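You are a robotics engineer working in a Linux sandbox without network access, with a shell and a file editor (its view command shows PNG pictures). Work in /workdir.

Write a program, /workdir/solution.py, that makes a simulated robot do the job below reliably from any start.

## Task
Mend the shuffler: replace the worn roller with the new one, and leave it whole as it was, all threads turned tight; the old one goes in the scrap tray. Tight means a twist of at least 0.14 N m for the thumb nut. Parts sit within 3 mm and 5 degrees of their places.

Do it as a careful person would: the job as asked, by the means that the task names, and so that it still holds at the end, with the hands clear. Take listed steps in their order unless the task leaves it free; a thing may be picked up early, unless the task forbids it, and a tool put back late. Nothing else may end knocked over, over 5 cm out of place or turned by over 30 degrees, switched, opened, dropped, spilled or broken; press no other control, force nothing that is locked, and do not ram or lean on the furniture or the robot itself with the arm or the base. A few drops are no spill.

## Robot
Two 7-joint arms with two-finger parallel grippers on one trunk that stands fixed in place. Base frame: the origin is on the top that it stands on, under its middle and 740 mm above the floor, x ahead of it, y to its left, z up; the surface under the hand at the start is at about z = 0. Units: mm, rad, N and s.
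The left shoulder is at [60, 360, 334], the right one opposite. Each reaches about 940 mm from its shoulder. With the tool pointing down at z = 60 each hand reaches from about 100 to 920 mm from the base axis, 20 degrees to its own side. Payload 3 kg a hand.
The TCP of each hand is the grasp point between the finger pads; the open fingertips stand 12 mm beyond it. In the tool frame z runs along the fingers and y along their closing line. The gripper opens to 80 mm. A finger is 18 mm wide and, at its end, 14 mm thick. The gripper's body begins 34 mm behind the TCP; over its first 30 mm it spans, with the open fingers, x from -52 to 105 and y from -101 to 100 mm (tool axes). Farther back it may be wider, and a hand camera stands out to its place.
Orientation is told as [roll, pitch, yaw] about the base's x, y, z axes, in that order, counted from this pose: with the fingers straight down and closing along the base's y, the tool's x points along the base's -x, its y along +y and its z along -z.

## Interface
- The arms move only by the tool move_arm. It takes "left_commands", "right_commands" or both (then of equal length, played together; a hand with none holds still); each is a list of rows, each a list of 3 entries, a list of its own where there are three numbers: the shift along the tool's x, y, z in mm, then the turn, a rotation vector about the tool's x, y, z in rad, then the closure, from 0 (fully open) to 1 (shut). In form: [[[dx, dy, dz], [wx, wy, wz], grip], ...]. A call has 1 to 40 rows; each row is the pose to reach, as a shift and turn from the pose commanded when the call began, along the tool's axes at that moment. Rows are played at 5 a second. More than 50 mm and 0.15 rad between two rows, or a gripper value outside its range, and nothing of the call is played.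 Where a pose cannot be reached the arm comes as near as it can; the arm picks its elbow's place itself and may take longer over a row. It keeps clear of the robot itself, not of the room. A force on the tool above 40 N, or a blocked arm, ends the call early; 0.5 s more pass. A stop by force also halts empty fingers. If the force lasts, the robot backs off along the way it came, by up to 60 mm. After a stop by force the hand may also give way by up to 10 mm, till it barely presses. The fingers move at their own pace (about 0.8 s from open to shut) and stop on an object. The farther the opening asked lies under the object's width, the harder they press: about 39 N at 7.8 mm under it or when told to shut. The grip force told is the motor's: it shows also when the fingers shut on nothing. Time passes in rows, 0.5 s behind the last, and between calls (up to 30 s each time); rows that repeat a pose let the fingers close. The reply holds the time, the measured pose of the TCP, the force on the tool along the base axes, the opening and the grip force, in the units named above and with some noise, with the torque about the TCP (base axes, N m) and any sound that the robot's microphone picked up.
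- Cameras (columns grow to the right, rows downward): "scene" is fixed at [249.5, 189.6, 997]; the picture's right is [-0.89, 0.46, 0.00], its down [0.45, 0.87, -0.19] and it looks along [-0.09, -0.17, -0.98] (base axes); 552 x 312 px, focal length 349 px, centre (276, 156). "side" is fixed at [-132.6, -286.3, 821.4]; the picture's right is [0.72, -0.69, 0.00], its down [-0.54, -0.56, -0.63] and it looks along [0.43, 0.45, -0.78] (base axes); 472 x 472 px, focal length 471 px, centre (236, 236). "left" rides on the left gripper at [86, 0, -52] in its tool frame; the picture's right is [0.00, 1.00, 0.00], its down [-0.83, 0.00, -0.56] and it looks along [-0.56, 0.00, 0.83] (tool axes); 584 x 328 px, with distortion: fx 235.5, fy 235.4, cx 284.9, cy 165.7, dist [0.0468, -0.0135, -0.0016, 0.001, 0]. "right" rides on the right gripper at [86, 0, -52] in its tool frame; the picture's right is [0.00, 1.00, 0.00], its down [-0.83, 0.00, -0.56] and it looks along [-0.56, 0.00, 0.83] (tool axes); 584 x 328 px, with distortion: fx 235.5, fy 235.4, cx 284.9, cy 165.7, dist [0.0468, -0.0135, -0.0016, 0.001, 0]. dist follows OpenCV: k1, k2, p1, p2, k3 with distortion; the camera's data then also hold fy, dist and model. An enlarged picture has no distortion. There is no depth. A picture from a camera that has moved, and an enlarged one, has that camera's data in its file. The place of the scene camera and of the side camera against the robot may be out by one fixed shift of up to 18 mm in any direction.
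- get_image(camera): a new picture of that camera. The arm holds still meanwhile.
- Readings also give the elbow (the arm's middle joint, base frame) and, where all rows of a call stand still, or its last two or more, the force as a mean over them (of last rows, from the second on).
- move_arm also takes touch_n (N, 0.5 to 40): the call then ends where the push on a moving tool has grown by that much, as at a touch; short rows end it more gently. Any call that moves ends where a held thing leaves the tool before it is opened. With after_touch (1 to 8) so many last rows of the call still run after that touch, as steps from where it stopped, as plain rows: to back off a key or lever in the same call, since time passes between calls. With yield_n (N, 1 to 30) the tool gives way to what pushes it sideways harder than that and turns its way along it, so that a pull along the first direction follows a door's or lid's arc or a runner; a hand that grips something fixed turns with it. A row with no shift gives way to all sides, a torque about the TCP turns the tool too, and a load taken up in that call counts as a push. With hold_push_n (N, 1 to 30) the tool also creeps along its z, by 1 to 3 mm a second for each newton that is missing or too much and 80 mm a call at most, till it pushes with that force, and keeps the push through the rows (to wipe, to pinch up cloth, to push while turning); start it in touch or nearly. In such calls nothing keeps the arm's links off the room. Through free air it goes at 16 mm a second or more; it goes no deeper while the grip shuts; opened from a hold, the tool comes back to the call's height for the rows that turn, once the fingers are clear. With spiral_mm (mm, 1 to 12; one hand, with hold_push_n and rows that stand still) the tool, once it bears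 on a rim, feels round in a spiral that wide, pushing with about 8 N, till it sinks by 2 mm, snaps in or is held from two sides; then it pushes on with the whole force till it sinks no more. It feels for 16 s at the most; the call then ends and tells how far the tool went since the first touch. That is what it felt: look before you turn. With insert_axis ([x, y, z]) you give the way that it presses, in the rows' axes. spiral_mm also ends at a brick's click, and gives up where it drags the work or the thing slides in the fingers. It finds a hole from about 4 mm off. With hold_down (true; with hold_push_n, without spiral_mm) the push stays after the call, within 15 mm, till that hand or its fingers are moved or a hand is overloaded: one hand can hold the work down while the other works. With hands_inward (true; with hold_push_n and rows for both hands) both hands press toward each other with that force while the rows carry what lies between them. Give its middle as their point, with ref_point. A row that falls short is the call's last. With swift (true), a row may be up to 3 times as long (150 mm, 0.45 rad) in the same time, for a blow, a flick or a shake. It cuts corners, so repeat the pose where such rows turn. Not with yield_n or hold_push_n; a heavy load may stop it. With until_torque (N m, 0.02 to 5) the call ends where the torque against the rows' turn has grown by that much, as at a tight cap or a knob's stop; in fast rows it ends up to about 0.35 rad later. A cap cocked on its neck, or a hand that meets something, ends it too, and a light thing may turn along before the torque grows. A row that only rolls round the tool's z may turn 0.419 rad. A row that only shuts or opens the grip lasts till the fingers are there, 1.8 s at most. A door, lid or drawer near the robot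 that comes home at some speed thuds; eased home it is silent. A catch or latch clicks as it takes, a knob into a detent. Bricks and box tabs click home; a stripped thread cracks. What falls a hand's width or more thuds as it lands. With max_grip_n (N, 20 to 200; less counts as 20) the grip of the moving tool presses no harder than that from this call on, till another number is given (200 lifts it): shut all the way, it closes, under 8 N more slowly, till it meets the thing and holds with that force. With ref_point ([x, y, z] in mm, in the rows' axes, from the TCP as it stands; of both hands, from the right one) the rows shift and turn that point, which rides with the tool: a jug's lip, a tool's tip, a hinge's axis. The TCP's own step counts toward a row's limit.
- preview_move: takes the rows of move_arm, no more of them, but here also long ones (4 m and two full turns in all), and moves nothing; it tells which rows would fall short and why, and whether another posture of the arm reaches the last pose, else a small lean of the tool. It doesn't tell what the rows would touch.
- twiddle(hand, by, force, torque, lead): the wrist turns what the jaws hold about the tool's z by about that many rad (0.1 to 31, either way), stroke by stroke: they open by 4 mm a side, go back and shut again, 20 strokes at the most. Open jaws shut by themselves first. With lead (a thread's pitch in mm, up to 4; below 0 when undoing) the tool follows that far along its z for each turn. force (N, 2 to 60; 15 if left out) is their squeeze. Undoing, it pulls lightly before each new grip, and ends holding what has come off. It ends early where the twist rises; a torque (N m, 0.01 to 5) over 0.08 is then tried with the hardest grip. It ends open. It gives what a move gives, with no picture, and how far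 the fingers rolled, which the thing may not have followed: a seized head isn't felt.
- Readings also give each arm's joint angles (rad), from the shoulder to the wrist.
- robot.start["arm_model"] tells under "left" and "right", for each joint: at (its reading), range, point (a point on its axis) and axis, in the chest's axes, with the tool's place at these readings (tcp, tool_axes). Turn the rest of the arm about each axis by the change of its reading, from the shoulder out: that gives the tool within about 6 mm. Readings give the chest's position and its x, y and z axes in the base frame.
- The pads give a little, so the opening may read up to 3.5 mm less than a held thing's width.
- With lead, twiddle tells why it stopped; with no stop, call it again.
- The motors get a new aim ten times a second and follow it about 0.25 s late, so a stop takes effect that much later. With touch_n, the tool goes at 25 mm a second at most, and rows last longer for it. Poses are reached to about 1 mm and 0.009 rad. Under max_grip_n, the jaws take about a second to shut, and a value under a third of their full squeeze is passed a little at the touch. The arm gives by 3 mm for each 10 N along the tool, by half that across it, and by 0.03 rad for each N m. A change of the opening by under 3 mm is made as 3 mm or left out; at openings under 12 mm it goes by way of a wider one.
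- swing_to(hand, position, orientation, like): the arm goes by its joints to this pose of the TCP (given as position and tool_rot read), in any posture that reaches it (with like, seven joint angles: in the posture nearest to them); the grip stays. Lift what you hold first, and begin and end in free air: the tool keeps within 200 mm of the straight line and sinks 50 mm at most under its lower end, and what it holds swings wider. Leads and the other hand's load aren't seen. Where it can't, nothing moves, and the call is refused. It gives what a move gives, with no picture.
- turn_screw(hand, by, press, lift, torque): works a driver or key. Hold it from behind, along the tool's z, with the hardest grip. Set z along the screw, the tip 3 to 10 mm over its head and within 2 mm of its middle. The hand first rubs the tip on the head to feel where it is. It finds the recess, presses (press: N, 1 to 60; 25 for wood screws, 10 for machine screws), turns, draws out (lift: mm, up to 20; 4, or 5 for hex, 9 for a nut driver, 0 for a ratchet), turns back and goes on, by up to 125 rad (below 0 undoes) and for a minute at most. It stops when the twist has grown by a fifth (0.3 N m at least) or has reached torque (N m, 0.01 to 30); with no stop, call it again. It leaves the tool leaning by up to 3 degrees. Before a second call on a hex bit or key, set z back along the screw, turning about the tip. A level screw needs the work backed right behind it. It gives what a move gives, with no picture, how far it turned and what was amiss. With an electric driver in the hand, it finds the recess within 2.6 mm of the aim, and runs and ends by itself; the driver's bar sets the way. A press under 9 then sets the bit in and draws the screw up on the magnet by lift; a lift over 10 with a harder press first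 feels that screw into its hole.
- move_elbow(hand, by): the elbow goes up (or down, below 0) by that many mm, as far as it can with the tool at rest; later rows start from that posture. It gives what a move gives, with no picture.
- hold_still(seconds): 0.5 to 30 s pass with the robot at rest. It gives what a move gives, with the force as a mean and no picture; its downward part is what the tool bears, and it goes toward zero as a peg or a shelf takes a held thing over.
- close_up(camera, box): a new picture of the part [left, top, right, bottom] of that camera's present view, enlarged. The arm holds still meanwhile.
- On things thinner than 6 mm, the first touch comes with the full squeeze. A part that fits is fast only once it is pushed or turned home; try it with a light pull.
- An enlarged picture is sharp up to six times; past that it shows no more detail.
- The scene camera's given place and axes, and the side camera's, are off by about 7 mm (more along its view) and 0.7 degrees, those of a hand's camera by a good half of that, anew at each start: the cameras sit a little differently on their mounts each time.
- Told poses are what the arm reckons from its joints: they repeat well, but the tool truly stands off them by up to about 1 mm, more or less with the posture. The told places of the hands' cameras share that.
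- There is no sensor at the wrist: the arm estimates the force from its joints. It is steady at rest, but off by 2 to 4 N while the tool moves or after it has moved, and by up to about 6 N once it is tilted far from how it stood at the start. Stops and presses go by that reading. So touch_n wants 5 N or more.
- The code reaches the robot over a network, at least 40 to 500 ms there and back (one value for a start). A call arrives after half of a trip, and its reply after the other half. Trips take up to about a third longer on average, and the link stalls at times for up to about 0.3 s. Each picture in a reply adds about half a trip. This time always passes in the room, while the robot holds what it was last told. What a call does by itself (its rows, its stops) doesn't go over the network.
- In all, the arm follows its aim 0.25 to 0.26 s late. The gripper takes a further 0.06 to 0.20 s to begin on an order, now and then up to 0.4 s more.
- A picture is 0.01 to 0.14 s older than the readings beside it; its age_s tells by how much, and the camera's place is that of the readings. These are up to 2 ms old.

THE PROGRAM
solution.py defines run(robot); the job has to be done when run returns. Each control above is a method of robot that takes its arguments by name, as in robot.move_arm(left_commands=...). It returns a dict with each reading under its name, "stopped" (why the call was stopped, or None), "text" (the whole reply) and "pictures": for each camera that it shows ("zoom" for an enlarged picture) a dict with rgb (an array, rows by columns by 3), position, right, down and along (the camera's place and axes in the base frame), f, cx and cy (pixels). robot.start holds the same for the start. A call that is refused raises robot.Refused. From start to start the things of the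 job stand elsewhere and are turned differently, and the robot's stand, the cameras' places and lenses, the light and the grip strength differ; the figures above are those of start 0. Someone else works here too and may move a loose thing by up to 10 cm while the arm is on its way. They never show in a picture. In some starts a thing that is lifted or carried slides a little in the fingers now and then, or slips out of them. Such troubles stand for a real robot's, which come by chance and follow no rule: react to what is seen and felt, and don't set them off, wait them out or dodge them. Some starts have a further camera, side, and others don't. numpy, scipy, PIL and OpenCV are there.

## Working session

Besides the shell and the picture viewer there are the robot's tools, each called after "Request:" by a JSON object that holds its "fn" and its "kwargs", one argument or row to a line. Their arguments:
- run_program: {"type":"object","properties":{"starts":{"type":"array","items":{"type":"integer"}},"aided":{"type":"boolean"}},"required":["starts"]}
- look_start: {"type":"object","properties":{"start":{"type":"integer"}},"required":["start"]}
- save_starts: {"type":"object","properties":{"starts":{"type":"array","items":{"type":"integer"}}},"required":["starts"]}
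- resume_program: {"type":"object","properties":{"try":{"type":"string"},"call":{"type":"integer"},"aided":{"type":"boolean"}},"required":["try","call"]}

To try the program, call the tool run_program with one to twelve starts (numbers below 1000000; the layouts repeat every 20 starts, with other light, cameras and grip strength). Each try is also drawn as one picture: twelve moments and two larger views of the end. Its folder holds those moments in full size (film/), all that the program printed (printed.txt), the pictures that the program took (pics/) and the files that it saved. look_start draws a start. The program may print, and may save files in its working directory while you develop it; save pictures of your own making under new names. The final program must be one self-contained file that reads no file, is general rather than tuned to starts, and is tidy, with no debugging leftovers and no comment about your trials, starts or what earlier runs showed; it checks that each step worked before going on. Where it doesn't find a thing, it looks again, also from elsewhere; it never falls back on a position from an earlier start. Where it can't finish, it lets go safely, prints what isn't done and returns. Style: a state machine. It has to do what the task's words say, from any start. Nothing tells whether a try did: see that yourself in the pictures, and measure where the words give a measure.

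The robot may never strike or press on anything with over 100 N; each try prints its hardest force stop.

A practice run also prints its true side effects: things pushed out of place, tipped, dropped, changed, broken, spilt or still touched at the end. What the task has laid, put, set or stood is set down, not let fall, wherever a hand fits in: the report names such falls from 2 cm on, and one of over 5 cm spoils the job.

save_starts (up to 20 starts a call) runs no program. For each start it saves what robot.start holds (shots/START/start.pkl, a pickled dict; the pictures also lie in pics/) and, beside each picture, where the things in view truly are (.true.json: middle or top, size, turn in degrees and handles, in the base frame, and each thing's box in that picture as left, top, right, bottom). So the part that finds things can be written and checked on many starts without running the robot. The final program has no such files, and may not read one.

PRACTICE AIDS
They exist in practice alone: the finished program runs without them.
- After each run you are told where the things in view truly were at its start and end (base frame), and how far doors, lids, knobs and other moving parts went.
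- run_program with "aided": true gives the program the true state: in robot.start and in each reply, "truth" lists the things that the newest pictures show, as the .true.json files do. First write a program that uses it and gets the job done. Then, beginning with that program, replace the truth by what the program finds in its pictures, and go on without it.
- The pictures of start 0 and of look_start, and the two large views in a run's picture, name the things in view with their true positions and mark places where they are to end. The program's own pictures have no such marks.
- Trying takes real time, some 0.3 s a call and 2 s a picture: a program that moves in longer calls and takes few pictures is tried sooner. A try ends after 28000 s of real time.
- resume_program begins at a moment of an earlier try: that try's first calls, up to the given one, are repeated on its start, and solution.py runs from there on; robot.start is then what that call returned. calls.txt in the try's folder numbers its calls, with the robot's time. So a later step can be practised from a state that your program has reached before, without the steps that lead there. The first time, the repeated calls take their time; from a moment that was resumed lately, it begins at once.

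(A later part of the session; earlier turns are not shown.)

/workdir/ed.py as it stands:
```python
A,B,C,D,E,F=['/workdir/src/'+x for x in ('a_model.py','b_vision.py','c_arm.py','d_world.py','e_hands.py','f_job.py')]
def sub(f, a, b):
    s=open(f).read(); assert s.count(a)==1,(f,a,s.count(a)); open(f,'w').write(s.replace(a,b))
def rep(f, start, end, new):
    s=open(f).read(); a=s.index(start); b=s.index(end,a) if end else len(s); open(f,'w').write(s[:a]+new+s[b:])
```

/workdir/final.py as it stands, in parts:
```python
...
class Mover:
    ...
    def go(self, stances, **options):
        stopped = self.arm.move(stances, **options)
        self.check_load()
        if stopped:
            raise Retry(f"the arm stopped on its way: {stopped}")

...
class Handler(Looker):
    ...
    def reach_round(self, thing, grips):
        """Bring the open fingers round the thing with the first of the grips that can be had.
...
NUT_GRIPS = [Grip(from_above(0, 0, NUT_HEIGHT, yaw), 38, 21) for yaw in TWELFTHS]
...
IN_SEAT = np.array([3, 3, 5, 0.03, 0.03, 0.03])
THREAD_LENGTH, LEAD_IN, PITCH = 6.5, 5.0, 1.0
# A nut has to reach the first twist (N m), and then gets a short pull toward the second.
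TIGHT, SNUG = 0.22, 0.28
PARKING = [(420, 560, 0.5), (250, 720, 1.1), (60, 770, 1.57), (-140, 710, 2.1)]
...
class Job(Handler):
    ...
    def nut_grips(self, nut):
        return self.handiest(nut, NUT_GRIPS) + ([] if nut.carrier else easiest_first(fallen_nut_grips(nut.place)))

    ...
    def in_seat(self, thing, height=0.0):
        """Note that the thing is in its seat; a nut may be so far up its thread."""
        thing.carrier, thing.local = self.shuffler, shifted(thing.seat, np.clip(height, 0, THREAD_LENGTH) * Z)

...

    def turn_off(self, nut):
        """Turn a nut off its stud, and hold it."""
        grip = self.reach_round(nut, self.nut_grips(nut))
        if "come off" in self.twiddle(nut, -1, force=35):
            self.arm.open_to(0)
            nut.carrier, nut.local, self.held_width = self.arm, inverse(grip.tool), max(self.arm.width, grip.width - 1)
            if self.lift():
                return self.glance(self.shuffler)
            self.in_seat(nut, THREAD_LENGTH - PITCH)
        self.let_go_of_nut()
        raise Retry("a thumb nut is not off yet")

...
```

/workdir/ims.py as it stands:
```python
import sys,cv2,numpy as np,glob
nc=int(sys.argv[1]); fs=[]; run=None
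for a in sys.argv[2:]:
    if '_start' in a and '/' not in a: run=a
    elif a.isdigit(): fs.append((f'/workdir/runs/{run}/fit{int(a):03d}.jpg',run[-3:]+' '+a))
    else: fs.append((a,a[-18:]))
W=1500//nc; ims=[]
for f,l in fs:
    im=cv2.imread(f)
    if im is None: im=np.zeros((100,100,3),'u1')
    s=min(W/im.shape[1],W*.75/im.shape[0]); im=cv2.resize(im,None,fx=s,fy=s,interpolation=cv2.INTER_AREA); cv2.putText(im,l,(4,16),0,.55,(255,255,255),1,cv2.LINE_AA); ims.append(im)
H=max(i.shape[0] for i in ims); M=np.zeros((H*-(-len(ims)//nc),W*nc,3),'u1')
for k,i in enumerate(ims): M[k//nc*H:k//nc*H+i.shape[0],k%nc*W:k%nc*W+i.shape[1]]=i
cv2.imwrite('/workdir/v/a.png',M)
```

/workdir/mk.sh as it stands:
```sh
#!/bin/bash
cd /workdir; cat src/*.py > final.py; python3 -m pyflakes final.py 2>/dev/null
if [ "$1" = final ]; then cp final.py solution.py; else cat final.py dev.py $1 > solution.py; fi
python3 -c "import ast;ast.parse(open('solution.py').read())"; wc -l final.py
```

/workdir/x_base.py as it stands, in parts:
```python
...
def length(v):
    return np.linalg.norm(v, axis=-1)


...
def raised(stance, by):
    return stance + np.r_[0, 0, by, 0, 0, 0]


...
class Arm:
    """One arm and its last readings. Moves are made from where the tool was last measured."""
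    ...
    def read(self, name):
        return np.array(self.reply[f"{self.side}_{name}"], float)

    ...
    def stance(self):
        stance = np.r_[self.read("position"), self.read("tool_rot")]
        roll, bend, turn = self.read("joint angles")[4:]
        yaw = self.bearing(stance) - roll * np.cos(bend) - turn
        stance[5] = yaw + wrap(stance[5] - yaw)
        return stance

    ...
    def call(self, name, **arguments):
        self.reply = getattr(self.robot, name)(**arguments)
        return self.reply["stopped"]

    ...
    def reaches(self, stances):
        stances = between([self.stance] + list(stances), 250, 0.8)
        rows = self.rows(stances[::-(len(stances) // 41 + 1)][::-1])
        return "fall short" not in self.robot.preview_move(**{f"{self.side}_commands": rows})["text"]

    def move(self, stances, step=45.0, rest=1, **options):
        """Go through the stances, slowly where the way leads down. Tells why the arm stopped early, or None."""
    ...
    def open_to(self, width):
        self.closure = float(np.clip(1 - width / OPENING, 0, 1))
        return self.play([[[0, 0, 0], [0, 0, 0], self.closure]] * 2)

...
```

Request:
{"fn": "resume_program", "kwargs": {
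  "try": "055_start1051",
  "call": 49,
  "aided": true
}}

```text
start 1051: the program ran to its end; ended at 503 s after 24 calls; force stops 0; side effects: none; picture: runs/061_start1051/film.png
truly, at the start (base frame, mm): card shuffler middle [277.0, 42.0, 46.0], turned -26.0 degrees; card feeder middle [236.0, 62.0, 90.0], turned -26.0 degrees; feed roller middle [213.0, 73.0, 69.0], turned -26.0 degrees; new roller middle [273.0, 275.0, 19.0], turned -62.0 degrees; thumb nut middle [210.0, 11.0, 91.0], turned -26.0 degrees; thumb nut middle [260.0, 115.0, 91.0], turned -26.0 degrees; worn roller middle [258.0, 52.0, 69.0], turned -26.0 degrees; scrap tray top [305.0, -200.0, 4.0], turned -90.0 degrees; leaflet middle [607.0, 22.0, 133.0], turned -92.0 degrees; scrap tray middle [305.0, -200.0, 13.0], turned -90.0 degrees
truly, at the end (base frame, mm): card shuffler middle [253.0, -7.0, 46.0], turned -29.0 degrees; card feeder middle [212.0, 15.0, 90.0], turned -29.0 degrees; feed roller middle [190.0, 28.0, 69.0], turned -29.0 degrees; new roller middle [273.0, 275.0, 19.0], turned -62.0 degrees; thumb nut middle [184.0, -35.0, 93.0], turned -96.0 degrees; thumb nut middle [240.0, 67.0, 91.0], turned -29.0 degrees; worn roller middle [234.0, 4.0, 69.0], turned -29.0 degrees; scrap tray top [305.0, -200.0, 4.0], turned -90.0 degrees; scrap tray middle [305.0, -200.0, 13.0], turned -90.0 degrees; roller rest middle [273.0, 276.0, 11.0], turned -62.0 degrees; leaflet middle [607.0, 22.0, 133.0], turned -92.0 degrees
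start 97.1 [209.3, 10.3, 103.0] yaw 2.16 [0.003, -0.002] w 37.9 q [0.55, 0.09, 0.61, 2.73, -0.13, 0.35, -0.88] None None 
[[-2.86, 2.86], [-1.73, 1.73], [-2.86, 2.86], [0.1, 3.04], [-2.86, 2.86], [-0.58, 3.12], [-3.65, 2.08]]
  at 101.0 [209.1, 10.6, 102.6] yaw 3.01 [-0.01, 0.002] w 34.1 q [0.46, 0.09, 0.69, 2.73, -0.18, 0.33, -1.69] None None 
yaw 3.0 way -1 161.9 [209.7, 6.7, 104.4] yaw 3.06 [-0.007, -0.011] w 34.8 q [0.21, 0.1, 0.92, 2.74, -0.19, 0.35, -1.75] -12.601 6 
  at 164.7 [209.4, 6.8, 105.4] yaw 3.00 [0.0, -0.005] w 34.8 q [0.22, 0.09, 0.91, 2.74, -0.2, 0.36, -1.68] None None 
yaw 3.0 way 1 206.1 [210.4, 7.1, 104.5] yaw 0.92 [0.002, -0.003] w 34.8 q [0.54, 0.07, 0.61, 2.74, -0.12, 0.34, 0.35] 11.502 5 
  at 212.7 [210.1, 6.9, 102.9] yaw 3.60 [-0.002, -0.003] w 34.8 q [0.24, 0.11, 0.89, 2.73, -0.23, 0.35, -2.26] None None 
yaw 3.6 way -1 272.3 [209.4, 5.8, 105.6] yaw 3.65 [0.007, -0.004] w 35.0 q [0.19, 0.09, 0.94, 2.73, -0.22, 0.37, -2.3] -12.601 6 
  at 275.1 [209.4, 5.6, 105.6] yaw 3.60 [-0.003, 0.001] w 35.0 q [0.2, 0.09, 0.94, 2.74, -0.21, 0.35, -2.27] None None 
yaw 3.6 way 1 316.4 [209.4, 5.1, 104.0] yaw 1.52 [0.004, -0.013] w 35.0 q [0.5, 0.07, 0.66, 2.75, -0.11, 0.33, -0.26] 11.502 5 
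  at 319.0 [209.1, 5.1, 103.2] yaw 1.50 [-0.004, 0.007] w 35.0 q [0.51, 0.08, 0.65, 2.74, -0.15, 0.35, -0.21] None None 
yaw 1.5 way -1 387.6 [211.5, -11.3, 104.6] yaw 3.35 [0.002, -0.012] w 52.8 q [0.06, 0.05, 1.07, 2.78, -0.11, 0.35, -2.12] -11.257 6 
  at 393.3 [211.5, -11.8, 104.8] yaw 1.50 [0.003, -0.005] w 33.8 q [0.24, 0.03, 0.9, 2.79, -0.07, 0.33, -0.29] None None 
yaw 1.5 way 1 443.1 [212.8, -10.3, 101.9] yaw 2.56 [-0.004, -0.011] w 35.0 q [0.36, 0.05, 0.77, 2.79, -0.08, 0.32, -1.35] 11.502 6 
  at 446.2 [212.7, -10.7, 103.3] yaw 2.20 [-0.002, -0.003] w 35.0 q [0.39, 0.04, 0.75, 2.79, -0.08, 0.32, -0.99] None None 
yaw 2.2 way -1 492.6 [216.6, -12.8, 102.1] yaw 4.78 [0.004, -0.007] w 0.0 q [-0.24, 0.17, 1.29, 2.76, -0.47, 0.37, -3.29] -6.999 4 the grip shut on nothing
  at 499.4 [218.6, -12.1, 105.9] yaw 2.20 [0.003, 0.002] w 33.6 q [0.14, 0.04, 0.98, 2.78, -0.1, 0.35, -0.98] None None 
yaw 2.2 way 1 503.1 [217.8, -12.5, 105.8] yaw 2.20 [0.002, 0.004] w 0.0 q [0.14, 0.04, 0.98, 2.78, -0.1, 0.34, -0.98] 0.0 0 the jaws are shut, and hold nothing
```

```bash
cd /workdir; cat > x_probe.py <<'E'

def show(tag, a):
    r = a.reply
    print(tag, r["t"], r["right_position"], "yaw %.2f" % a.stance[5], r["right_tool_rot"][:2], "w", r["right_grip_width"], "q", np.round(r["right_joint angles"], 2).tolist(), np.round(r["right_elbow"]).tolist(), r.get("fingers rolled"), r.get("strokes"), (r["stopped"] or "")[:50])
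def run(robot):
    a = Arm(robot, "right"); show("start", a); z = a.stance[2]
    for down in (-30, -70, -30):
        for way in (-1, 1):
            a.open_to(34)
            print(a.move([np.r_[a.stance[:2], z + (way > 0) * 2, 0, 0, 2.2]], step=5.0) or "", end="")
            if way < 0:
                a.call("move_elbow", hand="right", by=down + 648 - a.read("elbow")[2]); show("  at", a)
            a.call("twiddle", hand="right", by=(12.6 if way < 0 else 11.5) * way, lead=1.0 * way, force=35 if way < 0 else 20); show("down %d way %d" % (down, way), a)
E
cat x_base.py x_probe.py > solution.py
```

```text
(no output)
```

Request:
{"fn": "resume_program", "kwargs": {
  "try": "055_start1051",
  "call": 49,
  "aided": true
}}

```text
start 1051: the program ran to its end; ended at 437 s after 21 calls; force stops 0; side effects: none; picture: runs/062_start1051/film.png
truly, at the start (base frame, mm): card shuffler middle [277.0, 42.0, 46.0], turned -26.0 degrees; card feeder middle [236.0, 62.0, 90.0], turned -26.0 degrees; feed roller middle [213.0, 73.0, 69.0], turned -26.0 degrees; new roller middle [273.0, 275.0, 19.0], turned -62.0 degrees; thumb nut middle [210.0, 11.0, 91.0], turned -26.0 degrees; thumb nut middle [260.0, 115.0, 91.0], turned -26.0 degrees; worn roller middle [258.0, 52.0, 69.0], turned -26.0 degrees; scrap tray top [305.0, -200.0, 4.0], turned -90.0 degrees; leaflet middle [607.0, 22.0, 133.0], turned -92.0 degrees; scrap tray middle [305.0, -200.0, 13.0], turned -90.0 degrees
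truly, at the end (base frame, mm): card shuffler middle [268.0, 26.0, 46.0], turned -26.0 degrees; card feeder middle [227.0, 46.0, 90.0], turned -26.0 degrees; feed roller middle [204.0, 57.0, 69.0], turned -26.0 degrees; new roller middle [273.0, 275.0, 19.0], turned -62.0 degrees; thumb nut middle [201.0, -6.0, 91.0], turned 142.0 degrees; thumb nut middle [251.0, 98.0, 91.0], turned -26.0 degrees; worn roller middle [249.0, 35.0, 69.0], turned -26.0 degrees; scrap tray top [305.0, -200.0, 4.0], turned -90.0 degrees; scrap tray middle [305.0, -200.0, 13.0], turned -90.0 degrees; roller rest middle [273.0, 276.0, 11.0], turned -62.0 degrees; leaflet middle [607.0, 22.0, 133.0], turned -92.0 degrees
start 97.1 [209.3, 10.3, 103.0] yaw 2.16 [0.003, -0.002] w 37.9 q [0.55, 0.09, 0.61, 2.73, -0.13, 0.35, -0.88] [116.0, -270.0, 643.0] None None 
  at 102.0 [209.4, 10.6, 103.0] yaw 2.21 [-0.003, 0.0] w 34.1 q [-0.24, 0.37, 1.28, 2.67, -0.82, 0.49, -0.44] [211.0, -316.0, 620.0] None None 
down -30 way -1 164.2 [210.3, 6.7, 104.9] yaw 2.24 [-0.014, -0.004] w 34.8 q [-0.2, 0.25, 1.26, 2.71, -0.63, 0.41, -0.61] [176.0, -304.0, 634.0] -12.601 6 
down -30 way 1 207.7 [211.1, 5.8, 102.4] yaw 0.12 [-0.004, -0.004] w 35.0 q [0.48, 0.08, 0.67, 2.74, -0.16, 0.35, 1.18] [117.0, -273.0, 644.0] 11.502 5 
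  at 215.5 [211.4, 5.6, 103.2] yaw 2.20 [0.0, -0.005] w 35.0 q [-0.39, 0.64, 1.38, 2.65, -1.12, 0.7, -0.26] [276.0, -362.0, 579.0] None None 
down -70 way -1 278.3 [211.3, 3.1, 104.7] yaw 2.25 [0.002, -0.009] w 34.8 q [-0.28, 0.31, 1.31, 2.7, -0.72, 0.45, -0.57] [195.0, -316.0, 628.0] -12.601 6 
down -70 way 1 322.7 [212.4, -0.0, 103.2] yaw 0.11 [0.009, -0.003] w 33.1 q [0.41, 0.07, 0.73, 2.76, -0.14, 0.33, 1.15] [114.0, -276.0, 645.0] 11.502 5 
  at 330.1 [212.4, 0.4, 102.6] yaw 2.20 [0.002, 0.002] w 33.1 q [-0.3, 0.37, 1.31, 2.7, -0.82, 0.5, -0.45] [211.0, -324.0, 621.0] None None 
down -30 way -1 392.8 [213.0, -4.5, 103.6] yaw 2.24 [0.009, 0.002] w 34.8 q [-0.28, 0.26, 1.31, 2.73, -0.64, 0.44, -0.62] [182.0, -312.0, 633.0] -12.601 6 
down -30 way 1 437.1 [201.8, -5.1, 101.2] yaw 0.11 [-0.002, -0.004] w 33.1 q [0.32, 0.06, 0.84, 2.78, -0.15, 0.32, 1.19] [111.0, -278.0, 646.0] 11.502 5
```

```bash
cd /workdir; cat > x_probe.py <<'E'

def show(tag, a):
    r = a.reply
    print(tag, r["t"], r["right_position"], "yaw %.2f" % a.stance[5], r["right_tool_rot"][:2], "F", r["right_ft_force"], "w", r["right_grip_width"], "q", np.round(r["right_joint angles"], 2).tolist(), r.get("fingers rolled"), r.get("strokes"), (r["stopped"] or "")[:50])
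def truth(a):
    print("   ", [(t.get("centre"), t["yaw"]) for t in a.robot.close_up(camera="right", box=[0,0,584,328]).get("truth", []) if t["name"] in ("thumb nut", "card shuffler")])
def run(robot):
    a = Arm(robot, "right"); show("start", a); s = a.stance; s[3:5] = 0
    for k in range(17):
        a.open_to(0)
        e = s + np.r_[0, 0, 0.42, 0, 0, 2.6]
        st = a.move([e], rest=0)
        if st or k % 4 == 0: show("turned %d" % k, a)
        a.open_to(33)
        s = raised(s, 0.42)
        st = a.move([s], rest=0)
        if st or k % 4 == 0: show("  back", a); truth(a)
    a.call("twiddle", hand="right", by=-6, lead=-1.0, force=35); show("twiddle", a); truth(a)
E
cat x_base.py x_probe.py > solution.py
```

```text
(no output)
```

Request:
{"fn": "resume_program", "kwargs": {
  "try": "055_start1051",
  "call": 49,
  "aided": true
}}

```text
start 1051: the program ran to its end; ended at 330 s after 75 calls; force stops 1, the hardest at 52 N; side effects: cs nut0 is still touched; picture: runs/063_start1051/film.png
truly, at the start (base frame, mm): card shuffler middle [277.0, 42.0, 46.0], turned -26.0 degrees; card feeder middle [236.0, 62.0, 90.0], turned -26.0 degrees; feed roller middle [213.0, 73.0, 69.0], turned -26.0 degrees; new roller middle [273.0, 275.0, 19.0], turned -62.0 degrees; thumb nut middle [210.0, 11.0, 91.0], turned -26.0 degrees; thumb nut middle [260.0, 115.0, 91.0], turned -26.0 degrees; worn roller middle [258.0, 52.0, 69.0], turned -26.0 degrees; scrap tray top [305.0, -200.0, 4.0], turned -90.0 degrees; leaflet middle [607.0, 22.0, 133.0], turned -92.0 degrees; scrap tray middle [305.0, -200.0, 13.0], turned -90.0 degrees
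truly, at the end (base frame, mm): card shuffler middle [277.0, 42.0, 46.0], turned -26.0 degrees; card feeder middle [236.0, 63.0, 90.0], turned -26.0 degrees; feed roller middle [213.0, 74.0, 69.0], turned -26.0 degrees; new roller middle [273.0, 275.0, 19.0], turned -62.0 degrees; thumb nut middle [209.0, 11.0, 102.0], turned 111.0 degrees; thumb nut middle [261.0, 115.0, 91.0], turned -26.0 degrees; worn roller middle [258.0, 52.0, 69.0], turned -26.0 degrees; scrap tray top [305.0, -200.0, 4.0], turned -90.0 degrees; scrap tray middle [305.0, -200.0, 13.0], turned -90.0 degrees; roller rest middle [273.0, 276.0, 11.0], turned -62.0 degrees; leaflet middle [607.0, 22.0, 133.0], turned -92.0 degrees
, 10.3, 103.0] yaw 2.16 [0.003, -0.002] F [-0.3, 0.4, 1.1] w 37.9 q [0.55, 0.09, 0.61, 2.73, -0.13, 0.35, -0.88] None None 
turned 0 103.5 [209.8, 9.7, 103.7] yaw 4.77 [0.0, 0.003] F [3.2, -2.0, 1.8] w 21.8 q [0.2, 0.12, 0.93, 2.72, -0.27, 0.36, -3.39] None None 
  back 110.4 [209.0, 10.8, 103.0] yaw 2.15 [0.0, -0.002] F [0.5, 0.4, 0.2] w 32.9 q [0.54, 0.09, 0.62, 2.73, -0.14, 0.35, -0.86] None None 
    [([277.0, 42.0, 46.0], -26.0), ([209.0, 10.0, 91.0], 124.0), ([260.0, 115.0, 91.0], -26.0)]
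turned 4 156.7 [209.5, 8.7, 105.7] yaw 4.76 [-0.002, -0.002] F [-1.4, -10.0, 7.3] w 21.8 q [0.09, 0.12, 1.03, 2.72, -0.3, 0.37, -3.36] None None 
  back 163.8 [210.2, 12.6, 104.9] yaw 2.17 [-0.006, -0.004] F [1.4, 1.0, 0.7] w 32.9 q [0.46, 0.09, 0.69, 2.72, -0.16, 0.35, -0.87] None None 
    [([277.0, 42.0, 46.0], -26.0), ([209.0, 10.0, 93.0], -13.0), ([260.0, 114.0, 91.0], -26.0)]
turned 5 170.5 [208.9, 9.1, 105.5] yaw 4.40 [0.0, 0.002] F [-0.7, -0.2, 1.6] w 20.6 q [0.14, 0.11, 0.99, 2.73, -0.27, 0.36, -3.02] None None stopped in row 18 (right hand): the force on the t
turned 8 208.1 [208.7, 10.4, 106.9] yaw 4.77 [0.002, 0.0] F [0.4, 4.7, 0.6] w 21.6 q [0.06, 0.13, 1.06, 2.72, -0.3, 0.37, -3.36] None None 
  back 214.3 [209.0, 10.2, 107.2] yaw 2.16 [0.003, -0.003] F [-0.4, -0.3, -0.1] w 32.6 q [0.42, 0.08, 0.74, 2.73, -0.13, 0.36, -0.88] None None 
    [([277.0, 42.0, 46.0], -26.0), ([209.0, 11.0, 95.0], -163.0), ([260.0, 115.0, 91.0], -26.0)]
turned 12 260.5 [209.0, 10.4, 108.1] yaw 4.77 [0.002, 0.004] F [-2.2, 2.4, 0.1] w 22.1 q [0.13, 0.1, 1.01, 2.73, -0.25, 0.37, -3.41] None None 
  back 266.7 [209.2, 10.0, 108.5] yaw 2.16 [0.004, 0.002] F [1.4, 0.7, -0.2] w 33.1 q [0.44, 0.07, 0.72, 2.73, -0.13, 0.37, -0.88] None None 
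    [([276.0, 41.0, 46.0], -26.0), ([209.0, 9.0, 96.0], 78.0), ([259.0, 114.0, 91.0], -26.0)]
turned 16 313.1 [209.0, 11.2, 109.7] yaw 4.77 [0.002, 0.002] F [-0.6, 0.1, 2.4] w 21.6 q [0.16, 0.09, 0.99, 2.73, -0.21, 0.37, -3.43] None None 
  back 319.4 [209.2, 9.6, 110.6] yaw 2.16 [0.002, 0.0] F [0.6, 0.6, 1.2] w 32.6 q [0.42, 0.06, 0.74, 2.73, -0.1, 0.37, -0.9] None None 
    [([277.0, 42.0, 46.0], -26.0), ([209.0, 11.0, 97.0], -74.0), ([261.0, 115.0, 91.0], -26.0)]
twiddle 329.5 [209.0, 10.9, 115.8] yaw 5.30 [-0.002, -0.004] F [0.6, 0.7, 1.1] w 21.8 q [-0.35, 0.36, 1.4, 2.68, -0.75, 0.53, -3.58] -3.142 2 it has come off its thread and is still held
    [([277.0, 42.0, 46.0], -26.0), ([209.0, 11.0, 102.0], 110.0), ([261.0, 115.0, 91.0], -26.0)]
```

```bash
cd /workdir; cat > e7.py <<'E'
from ed import *
sub(F, '''    def turn_off(self, nut):
        """Turn a nut off its stud, and hold it."""
        grip = self.reach_round(nut, self.nut_grips(nut))
''', '''    def wind_up(self, nut):
        """Close to the shoulder the arm wobbles in twiddle's quick strokes and draws the shuffler along. There the
        nut is turned up its thread in slow strokes that all start from one place; only the first needs a hard grip."""
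        start, height = self.arm.stance, (nut.local - nut.seat)[2, 3]
        rise = PITCH * SLOW_STROKE / (2 * np.pi)
        stroke = np.r_[0, 0, rise, 0, 0, SLOW_STROKE]
        if length(start[:2] - self.arm.shoulder[:2]) > CLOSE_IN or not self.arm.reaches([start + stroke]):
            return
        for count in range(int((THREAD_LENGTH - height) / rise)):
            self.arm.open_to(NUT_GRIPS[0].width if count else 0)
            self.arm.move([raised(start, count * rise) + stroke], rest=0)
            self.in_seat(nut, height + (count + 1) * rise)
            self.arm.open_to(NUT_GRIPS[0].opening - 4)
            self.go([raised(start, (count + 1) * rise)], rest=0)

    def turn_off(self, nut):
        """Turn a nut off its stud, and hold it."""
        grip = self.reach_round(nut, self.nut_grips(nut))
        self.wind_up(nut)
''')
sub(F, '''THREAD_LENGTH, LEAD_IN, PITCH = 6.5, 5.0, 1.0
''', '''THREAD_LENGTH, LEAD_IN, PITCH = 6.5, 5.0, 1.0
SLOW_STROKE, CLOSE_IN = 2.4, 460.0
''')
E
python3 e7.py; ./mk.sh final; awk '$1>1205 && $1<1445' runs/060_start600003/log.txt | grep -v "#\|feel\|preview" | cut -c1-230 | head -90
```

```text
1910 final.py
 1205.2  fit193 shuffler confirm pics 1 share 0.90 [ 260.1  121.6    0.3    0.1    0.  -142.4] d [-0.16  0.28  0.31  0.07  0.04  0.05]  0.1s
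 1205.2  fit194 shuffler confirm pics 2 share 0.91 [ 260.   121.7    0.1    0.1    0.  -142.4] d [ 0.08 -0.15  0.11  0.06  0.01  0.03]  0.2s
 1205.2  fit195 thumb nut sighted pics 2 share 0.96 [ 225.1  168.    78.9    0.2   -0.3 -142.4] d [-0.59  0.02 -0.23  0.24 -0.29 -0.  ]  0.0s
 1205.2 == SCREW
 1208.6  fit196 shuffler confirm pics 1 share 0.89 [ 260.1  121.6    0.3    0.1    0.1 -142.4] d [ 0.    0.1   0.34  0.06  0.05 -0.02]  0.1s
 1214.1  fit197 shuffler confirm pics 1 share 0.92 [ 259.7  121.8    0.2   -0.    -0.  -142.5] d [ 0.19 -0.38  0.25 -0.02 -0.02 -0.05]  0.1s
 1214.1  fit198 shuffler confirm pics 2 share 0.90 [ 259.8  121.7    0.2    0.     0.  -142.4] d [-0.09  0.17  0.16  0.05  0.01  0.09]  0.2s
 1214.1 == REACH_ROUND thumb nut
 1214.1 !! INJECTED SHIFT thumb nut [ 298.1  -39.9   -0.8    0.     0.  -127.9] -> [ 213.5  -35.4   -0.8    0.     0.  -148.6]
 1219.8  fit199 thumb nut confirm pics 1 share 0.00 [ 213.5  -35.4    0.     0.     0.  -148.6] d [0. 0. 0. 0. 0. 0.]  0.0s
 1219.8  fit200 thumb nut confirm pics 1 share 0.00 [ 213.5  -35.4    0.     0.     0.  -148.6] d [0. 0. 0. 0. 0. 0.]  0.0s
 1219.8  fit201 thumb nut confirm pics 1 share 0.00 [ 213.5  -35.4    0.     0.     0.  -148.6] d [0. 0. 0. 0. 0. 0.]  0.0s
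 1221.3  search brass 0.69 [ 297.4  -40.1    0.     0.     0.  -161.9] 0.2s
 1224.8  fit202 thumb nut confirm pics 1 share 0.82 [ 298.3  -39.7   -0.4   -0.     0.  -161.9] d [-0.98 -0.15 -0.38 -0.01  0.01  0.  ]  0.0s
 1224.8  fit203 thumb nut confirm pics 1 share 0.80 [ 298.3  -39.7   -0.4   -0.     0.  -161.9] d [-0.97 -0.14 -0.37 -0.01  0.01  0.  ]  0.0s
 1224.8  fit204 thumb nut confirm pics 1 share 0.81 [ 298.3  -39.7   -0.3   -0.     0.  -161.9] d [-0.95 -0.13 -0.32 -0.01  0.01  0.  ]  0.1s
 1230.2  fit205 thumb nut confirm pics 1 share 0.86 [ 298.1  -39.6   -0.4    0.     0.  -161.9] d [ 0.19 -0.17 -0.43  0.01  0.01  0.  ]  0.0s
 1230.2  fit206 thumb nut confirm pics 2 share 0.84 [ 298.3  -39.6   -0.6   -0.     0.  -161.9] d [-0.18  0.09 -0.63 -0.01  0.02  0.  ]  0.0s
 1238.5       truth thumb nut [297, -109, 10] -178/74
 1238.5  fit207 thumb nut confirm pics 1 share 0.00 [ 298.3  -39.6    0.     0.     0.  -161.9] d [0. 0. 0. 0. 0. 0.]  0.0s
 1238.5  fit208 thumb nut confirm pics 1 share 0.00 [ 298.3  -39.6    0.     0.     0.  -161.9] d [0. 0. 0. 0. 0. 0.]  0.0s
 1238.5  fit209 thumb nut confirm pics 1 share 0.00 [ 298.3  -39.6    0.     0.     0.  -161.9] d [0. 0. 0. 0. 0. 0.]  0.0s
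 1238.5 !! reach_round Retry('the thumb nut is not where it was')
 1238.5 !! screw Retry('the thumb nut is not where it was')
 1238.5 == RECOVER
 1243.5  fit210 shuffler confirm pics 1 share 0.66 [ 259.7  119.4    0.     0.    -0.  -142. ] d [ 1.56  1.77  0.01  0.   -0.    0.37]  0.0s
 1243.5  fit211 shuffler confirm pics 1 share 0.79 [ 260.1  118.4    0.     0.    -0.  -142.6] d [ 1.77  2.78  0.01  0.   -0.   -0.22]  0.1s
 1243.5  fit212 shuffler confirm pics 1 share 0.76 [ 260.2  118.5    0.     0.    -0.  -142.6] d [ 1.7   2.77  0.01  0.   -0.   -0.23]  0.1s
 1243.5 == SCREW
 1248.1  fit213 shuffler confirm pics 1 share 0.36 [ 260.5  120.2   -0.4    0.    -0.1 -142.5] d [-1.33 -1.19 -0.39  0.02 -0.06  0.09]  0.1s
 1248.1  fit214 shuffler confirm pics 1 share 0.87 [ 260.   121.8    0.    -0.     0.  -142.4] d [-1.92 -2.74  0.02 -0.02  0.01  0.14]  0.1s
 1254.3  fit215 shuffler confirm pics 1 share 0.90 [ 260.1  121.9    0.2    0.1   -0.  -142.5] d [-0.14 -0.04  0.23  0.06 -0.02 -0.02]  0.1s
 1254.3  fit216 shuffler confirm pics 2 share 0.89 [ 260.   121.8    0.     0.    -0.  -142.4] d [ 0.08  0.02  0.03  0.04 -0.01  0.01]  0.2s
 1254.3 == REACH_ROUND thumb nut
 1260.0  fit217 thumb nut confirm pics 1 share 0.00 [ 298.3  -39.6    0.     0.     0.  -161.9] d [0. 0. 0. 0. 0. 0.]  0.0s
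 1260.0  fit218 thumb nut confirm pics 1 share 0.00 [ 298.3  -39.6    0.     0.     0.  -161.9] d [0. 0. 0. 0. 0. 0.]  0.0s
 1260.0  fit219 thumb nut confirm pics 1 share 0.00 [ 298.3  -39.6    0.     0.     0.  -161.9] d [0. 0. 0. 0. 0. 0.]  0.0s
 1261.5  search brass 0.71 [ 300.9 -100.9    0.     0.     0.    47.6] 0.2s
 1265.2  fit220 thumb nut confirm pics 1 share 0.23 [ 300.2 -104.     0.     0.    -0.    47.6] d [-2.78 -1.6   0.    0.   -0.    0.  ]  0.0s
 1265.2  fit221 thumb nut confirm pics 1 share 0.32 [ 300.2 -104.2   -0.    -0.     0.    47.6] d [-2.97 -1.7  -0.01 -0.01  0.01  0.  ]  0.0s
 1265.2  fit222 thumb nut confirm pics 1 share 0.30 [ 299.2 -107.4   -0.1    0.     0.    47.6] d [-5.94 -3.15 -0.12  0.    0.    0.  ]  0.1s
 1266.7  search brass 0.72 [ 299.8 -109.     0.     0.     0.  -175.5] 0.2s
 1270.0  fit223 thumb nut confirm pics 1 share 0.30 [ 299.9 -108.8   -0.1   -0.    -0.  -175.5] d [-0.06 -0.19 -0.13 -0.   -0.    0.  ]  0.0s
 1270.0  fit224 thumb nut confirm pics 1 share 0.32 [ 299.7 -108.1   -0.1    0.    -0.  -175.5] d [ 0.06 -0.88 -0.09  0.   -0.    0.  ]  0.0s
 1270.0  fit225 thumb nut confirm pics 1 share 0.35 [ 299.5 -107.9   -0.     0.    -0.  -175.5] d [ 0.21 -1.11 -0.05  0.   -0.    0.  ]  0.0s
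 1270.0 !! reach_round Retry('the thumb nut does not lie as it did')
 1270.0 !! screw Retry('the thumb nut does not lie as it did')
 1270.0 == RECOVER
 1274.8  fit226 shuffler confirm pics 1 share 0.57 [ 261.8  120.7    0.     0.     0.  -142.9] d [-0.74  2.01  0.03  0.01  0.03 -0.43]  0.1s
 1274.8  fit227 shuffler confirm pics 1 share 0.63 [ 262.5  120.6    0.3    0.     0.  -142.3] d [-1.15  2.48  0.34  0.04  0.01  0.1 ]  0.1s
 1274.8  fit228 shuffler confirm pics 1 share 0.62 [ 262.3  120.8    0.3    0.     0.  -142.4] d [-1.2   2.24  0.26  0.04  0.04  0.09]  0.1s
 1279.4  fit229 shuffler confirm pics 1 share 0.61 [ 260.6  120.7    0.1   -0.1    0.  -142.6] d [ 1.42 -1.27  0.11 -0.05  0.02 -0.28]  0.1s
 1279.4  fit230 shuffler confirm pics 1 share 0.87 [ 259.9  121.6    0.4    0.     0.  -142.4] d [ 1.4  -2.34  0.4   0.04  0.05 -0.03]  0.2s
 1285.1  fit231 shuffler confirm pics 1 share 0.92 [ 259.7  121.6    0.    -0.    -0.  -142.5] d [ 0.13 -0.17  0.05 -0.01 -0.02 -0.08]  0.1s
 1285.1  fit232 shuffler confirm pics 2 share 0.89 [ 259.8  121.6    0.2    0.     0.  -142.4] d [-0.06  0.08  0.23  0.02  0.02  0.07]  0.2s
 1285.1 == LOCATE thumb nut
 1306.9    located thumb nut [ 308.6 -108.5    6.1  -75.1   -0.    92.6] None centre [ 297.1 -109.     9.2] tilt 75 
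 1306.9    overlays up to 247
 1306.9 == SCREW
 1313.6  fit248 shuffler confirm pics 1 share 0.88 [ 260.2  122.1    0.4    0.    -0.1 -142.4] d [-0.6  -0.14  0.42  0.04 -0.07 -0.04]  0.1s
 1320.1  fit249 shuffler confirm pics 1 share 0.88 [ 260.1  121.5    0.1   -0.    -0.  -142.4] d [ 0.39  0.38  0.12 -0.03 -0.   -0.  ]  0.1s
 1320.1  fit250 shuffler confirm pics 2 share 0.89 [ 260.2  121.8   -0.2   -0.     0.  -142.4] d [-0.29 -0.17 -0.17 -0.02  0.01 -0.  ]  0.2s
 1320.1 == REACH_ROUND thumb nut
 1325.9  fit251 thumb nut confirm pics 1 share 1.00 [ 308.4 -108.7    6.2  -74.9    0.2   92. ] d [-0.19 -0.07  0.25  0.19  0.64  0.  ]  0.0s
 1331.2  fit252 thumb nut confirm pics 1 share 1.00 [ 308.5 -108.3    6.3  -75.2    0.1   92.1] d [ 0.22 -0.14  0.11 -0.14  0.52  0.  ]  0.0s
 1340.5  fit253 thumb nut confirm pics 1 share 0.99 [ 308.9 -108.9    6.8  -74.7    0.2   91.9] d [-0.46 -0.77 -0.09  0.42  0.74  0.  ]  0.0s
 1343.9    grip [  0.  -11.8  13.9  90.    0.   -0. ] 42 [-0.06  0.    0.  ]
 1347.9 == LAY
 1349.5       truth thumb nut [295, -109, 32] -177/76
 1349.5  hold299 thumb nut d [ 10.6   0.3  -5.7  -0.1 -10.5   0.1] centre [ 298.2 -117.6   37.3] tilt 78 0.35 0.34 0.30 0.30 0.17 0.29 0.17 0.24 0.61 0.20 0.32 0.22 0.25 0.17 45
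 1354.2 !! lay Retry('the thumb nut slipped out of the fingers')
 1354.2 !! screw Retry('the thumb nut slipped out of the fingers')
 1354.2 == RECOVER
 1359.3       truth thumb nut [402, -64, 10] 52/74
 1359.3  fit300 shuffler confirm pics 1 share 0.94 [ 261.6  120.5    0.     0.    -0.  -142.3] d [-0.29  1.9   0.01  0.   -0.    0.1 ]  0.0s
 1363.6  fit301 shuffler confirm pics 1 share 0.87 [ 260.2  121.8    0.3    0.1    0.1 -142.4] d [ 0.31 -1.91  0.35  0.06  0.06 -0.05]  0.1s
 1369.1  fit302 shuffler confirm pics 1 share 0.91 [ 259.9  121.9   -0.1   -0.     0.  -142.5] d [ 0.21 -0.26 -0.09 -0.01  0.   -0.1 ]  0.1s
 1369.1  fit303 shuffler confirm pics 2 share 0.89 [ 260.   121.9    0.2    0.     0.  -142.4] d [-0.12  0.12  0.16  0.04  0.03  0.11]  0.2s
 1369.1 == LOCATE thumb nut
 1390.0    located thumb nut [408.4 -54.8   6.6 -76.2   0.  142.9] None centre [401.4 -64.    9.5] tilt 76 
 1390.0    overlays up to 310
 1390.0 == SCREW
 1395.5  fit311 shuffler confirm pics 1 share 0.90 [ 260.1  122.     0.5    0.1   -0.  -142.4] d [-0.08 -0.05  0.49  0.05 -0.02 -0.03]  0.1s
 1401.5  fit312 shuffler confirm pics 1 share 0.89 [ 259.6  121.8    0.4   -0.     0.  -142.4] d [ 0.48 -0.11  0.35 -0.03  0.01 -0.01]  0.1s
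 1401.5  fit313 shuffler confirm pics 2 share 0.90 [ 260.1  122.     0.4    0.    -0.  -142.4] d [-0.47  0.07  0.44  0.02 -0.    0.  ]  0.2s
 1401.5 == REACH_ROUND thumb nut
 1407.5  fit314 thumb nut confirm pics 1 share 1.00 [408.4 -54.9   6.9 -75.9   0.2 142.2] d [-0.1  -0.26  0.21  0.26  0.64 -0.  ]  0.0s
 1412.8  fit315 thumb nut confirm pics 1 share 1.00 [408.3 -55.1   6.8 -75.8   0.1 142.5] d [-0.13 -0.12  0.31  0.39  0.41 -0.  ]  0.0s
 1427.8  fit316 thumb nut confirm pics 1 share 1.00 [407.7 -55.3   7.  -75.8   0.1 142.5] d [ 0.21 -0.15  0.86  0.39  0.41 -0.  ]  0.0s
 1437.4 !! reach_round Retry('the fingers met something at the thumb nut')
```

```bash
cd /workdir; awk '$1>1224 && $1<1239' runs/060_start600003/log.txt | grep "#\|feel\|preview" | cut -c1-260; python3 ims.py 2 060_start600003 205 207
```

```text
 1229.0    #573 move_arm {'right_commands': 15} -> [336.2, -59.5, 105.1] [-0.002, 0.009, -0.504] F [-3.5, 1.3, -0.1] w 38.1 0.0 q56 [0.0, 0.4]  
 1231.6    #576 move_arm {'right_commands': 2} -> [336.2, -59.5, 105.1] [-0.002, 0.009, -0.503] F [-3.4, 1.2, -0.3] w 38.1 0.0 q56 [0.0, 0.4]  
 1237.3    #578 move_arm {'right_commands': 24} -> [297.9, -40.0, 58.2] [-0.004, 0.004, 1.883] F [-3.1, -0.5, 3.1] w 38.1 0.0 q56 [-0.2, 0.2]  
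```

View /workdir/v/a.png

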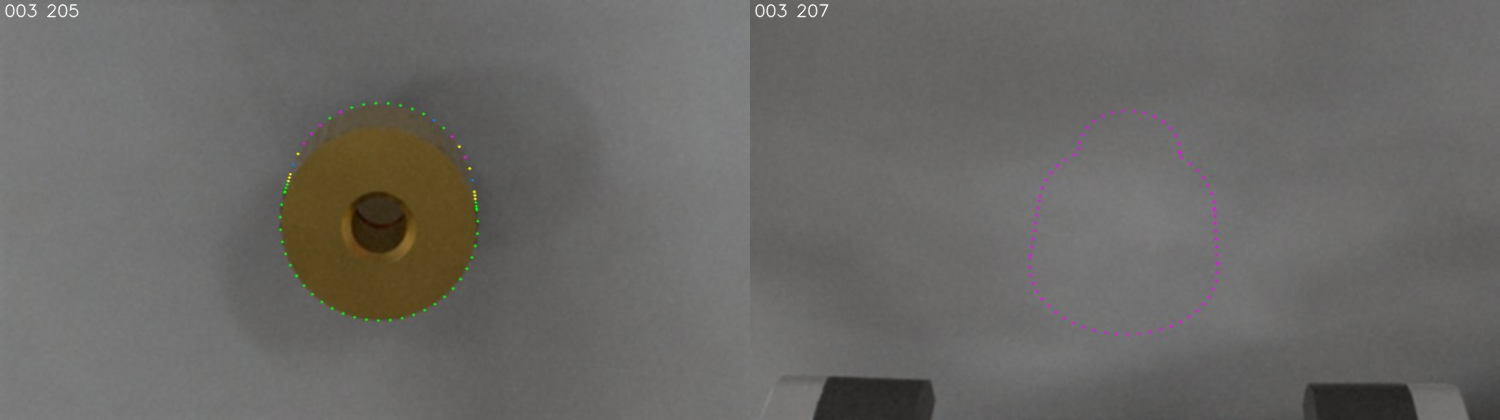

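```bash
cd /workdir; cmp solution.py final.py && python3 -m pyflakes solution.py; mkdir -p old/src_064; cp src/*.py old/src_064/; cp solution.py final_064.py
```

```text
python3.13: No module named pyflakes
```

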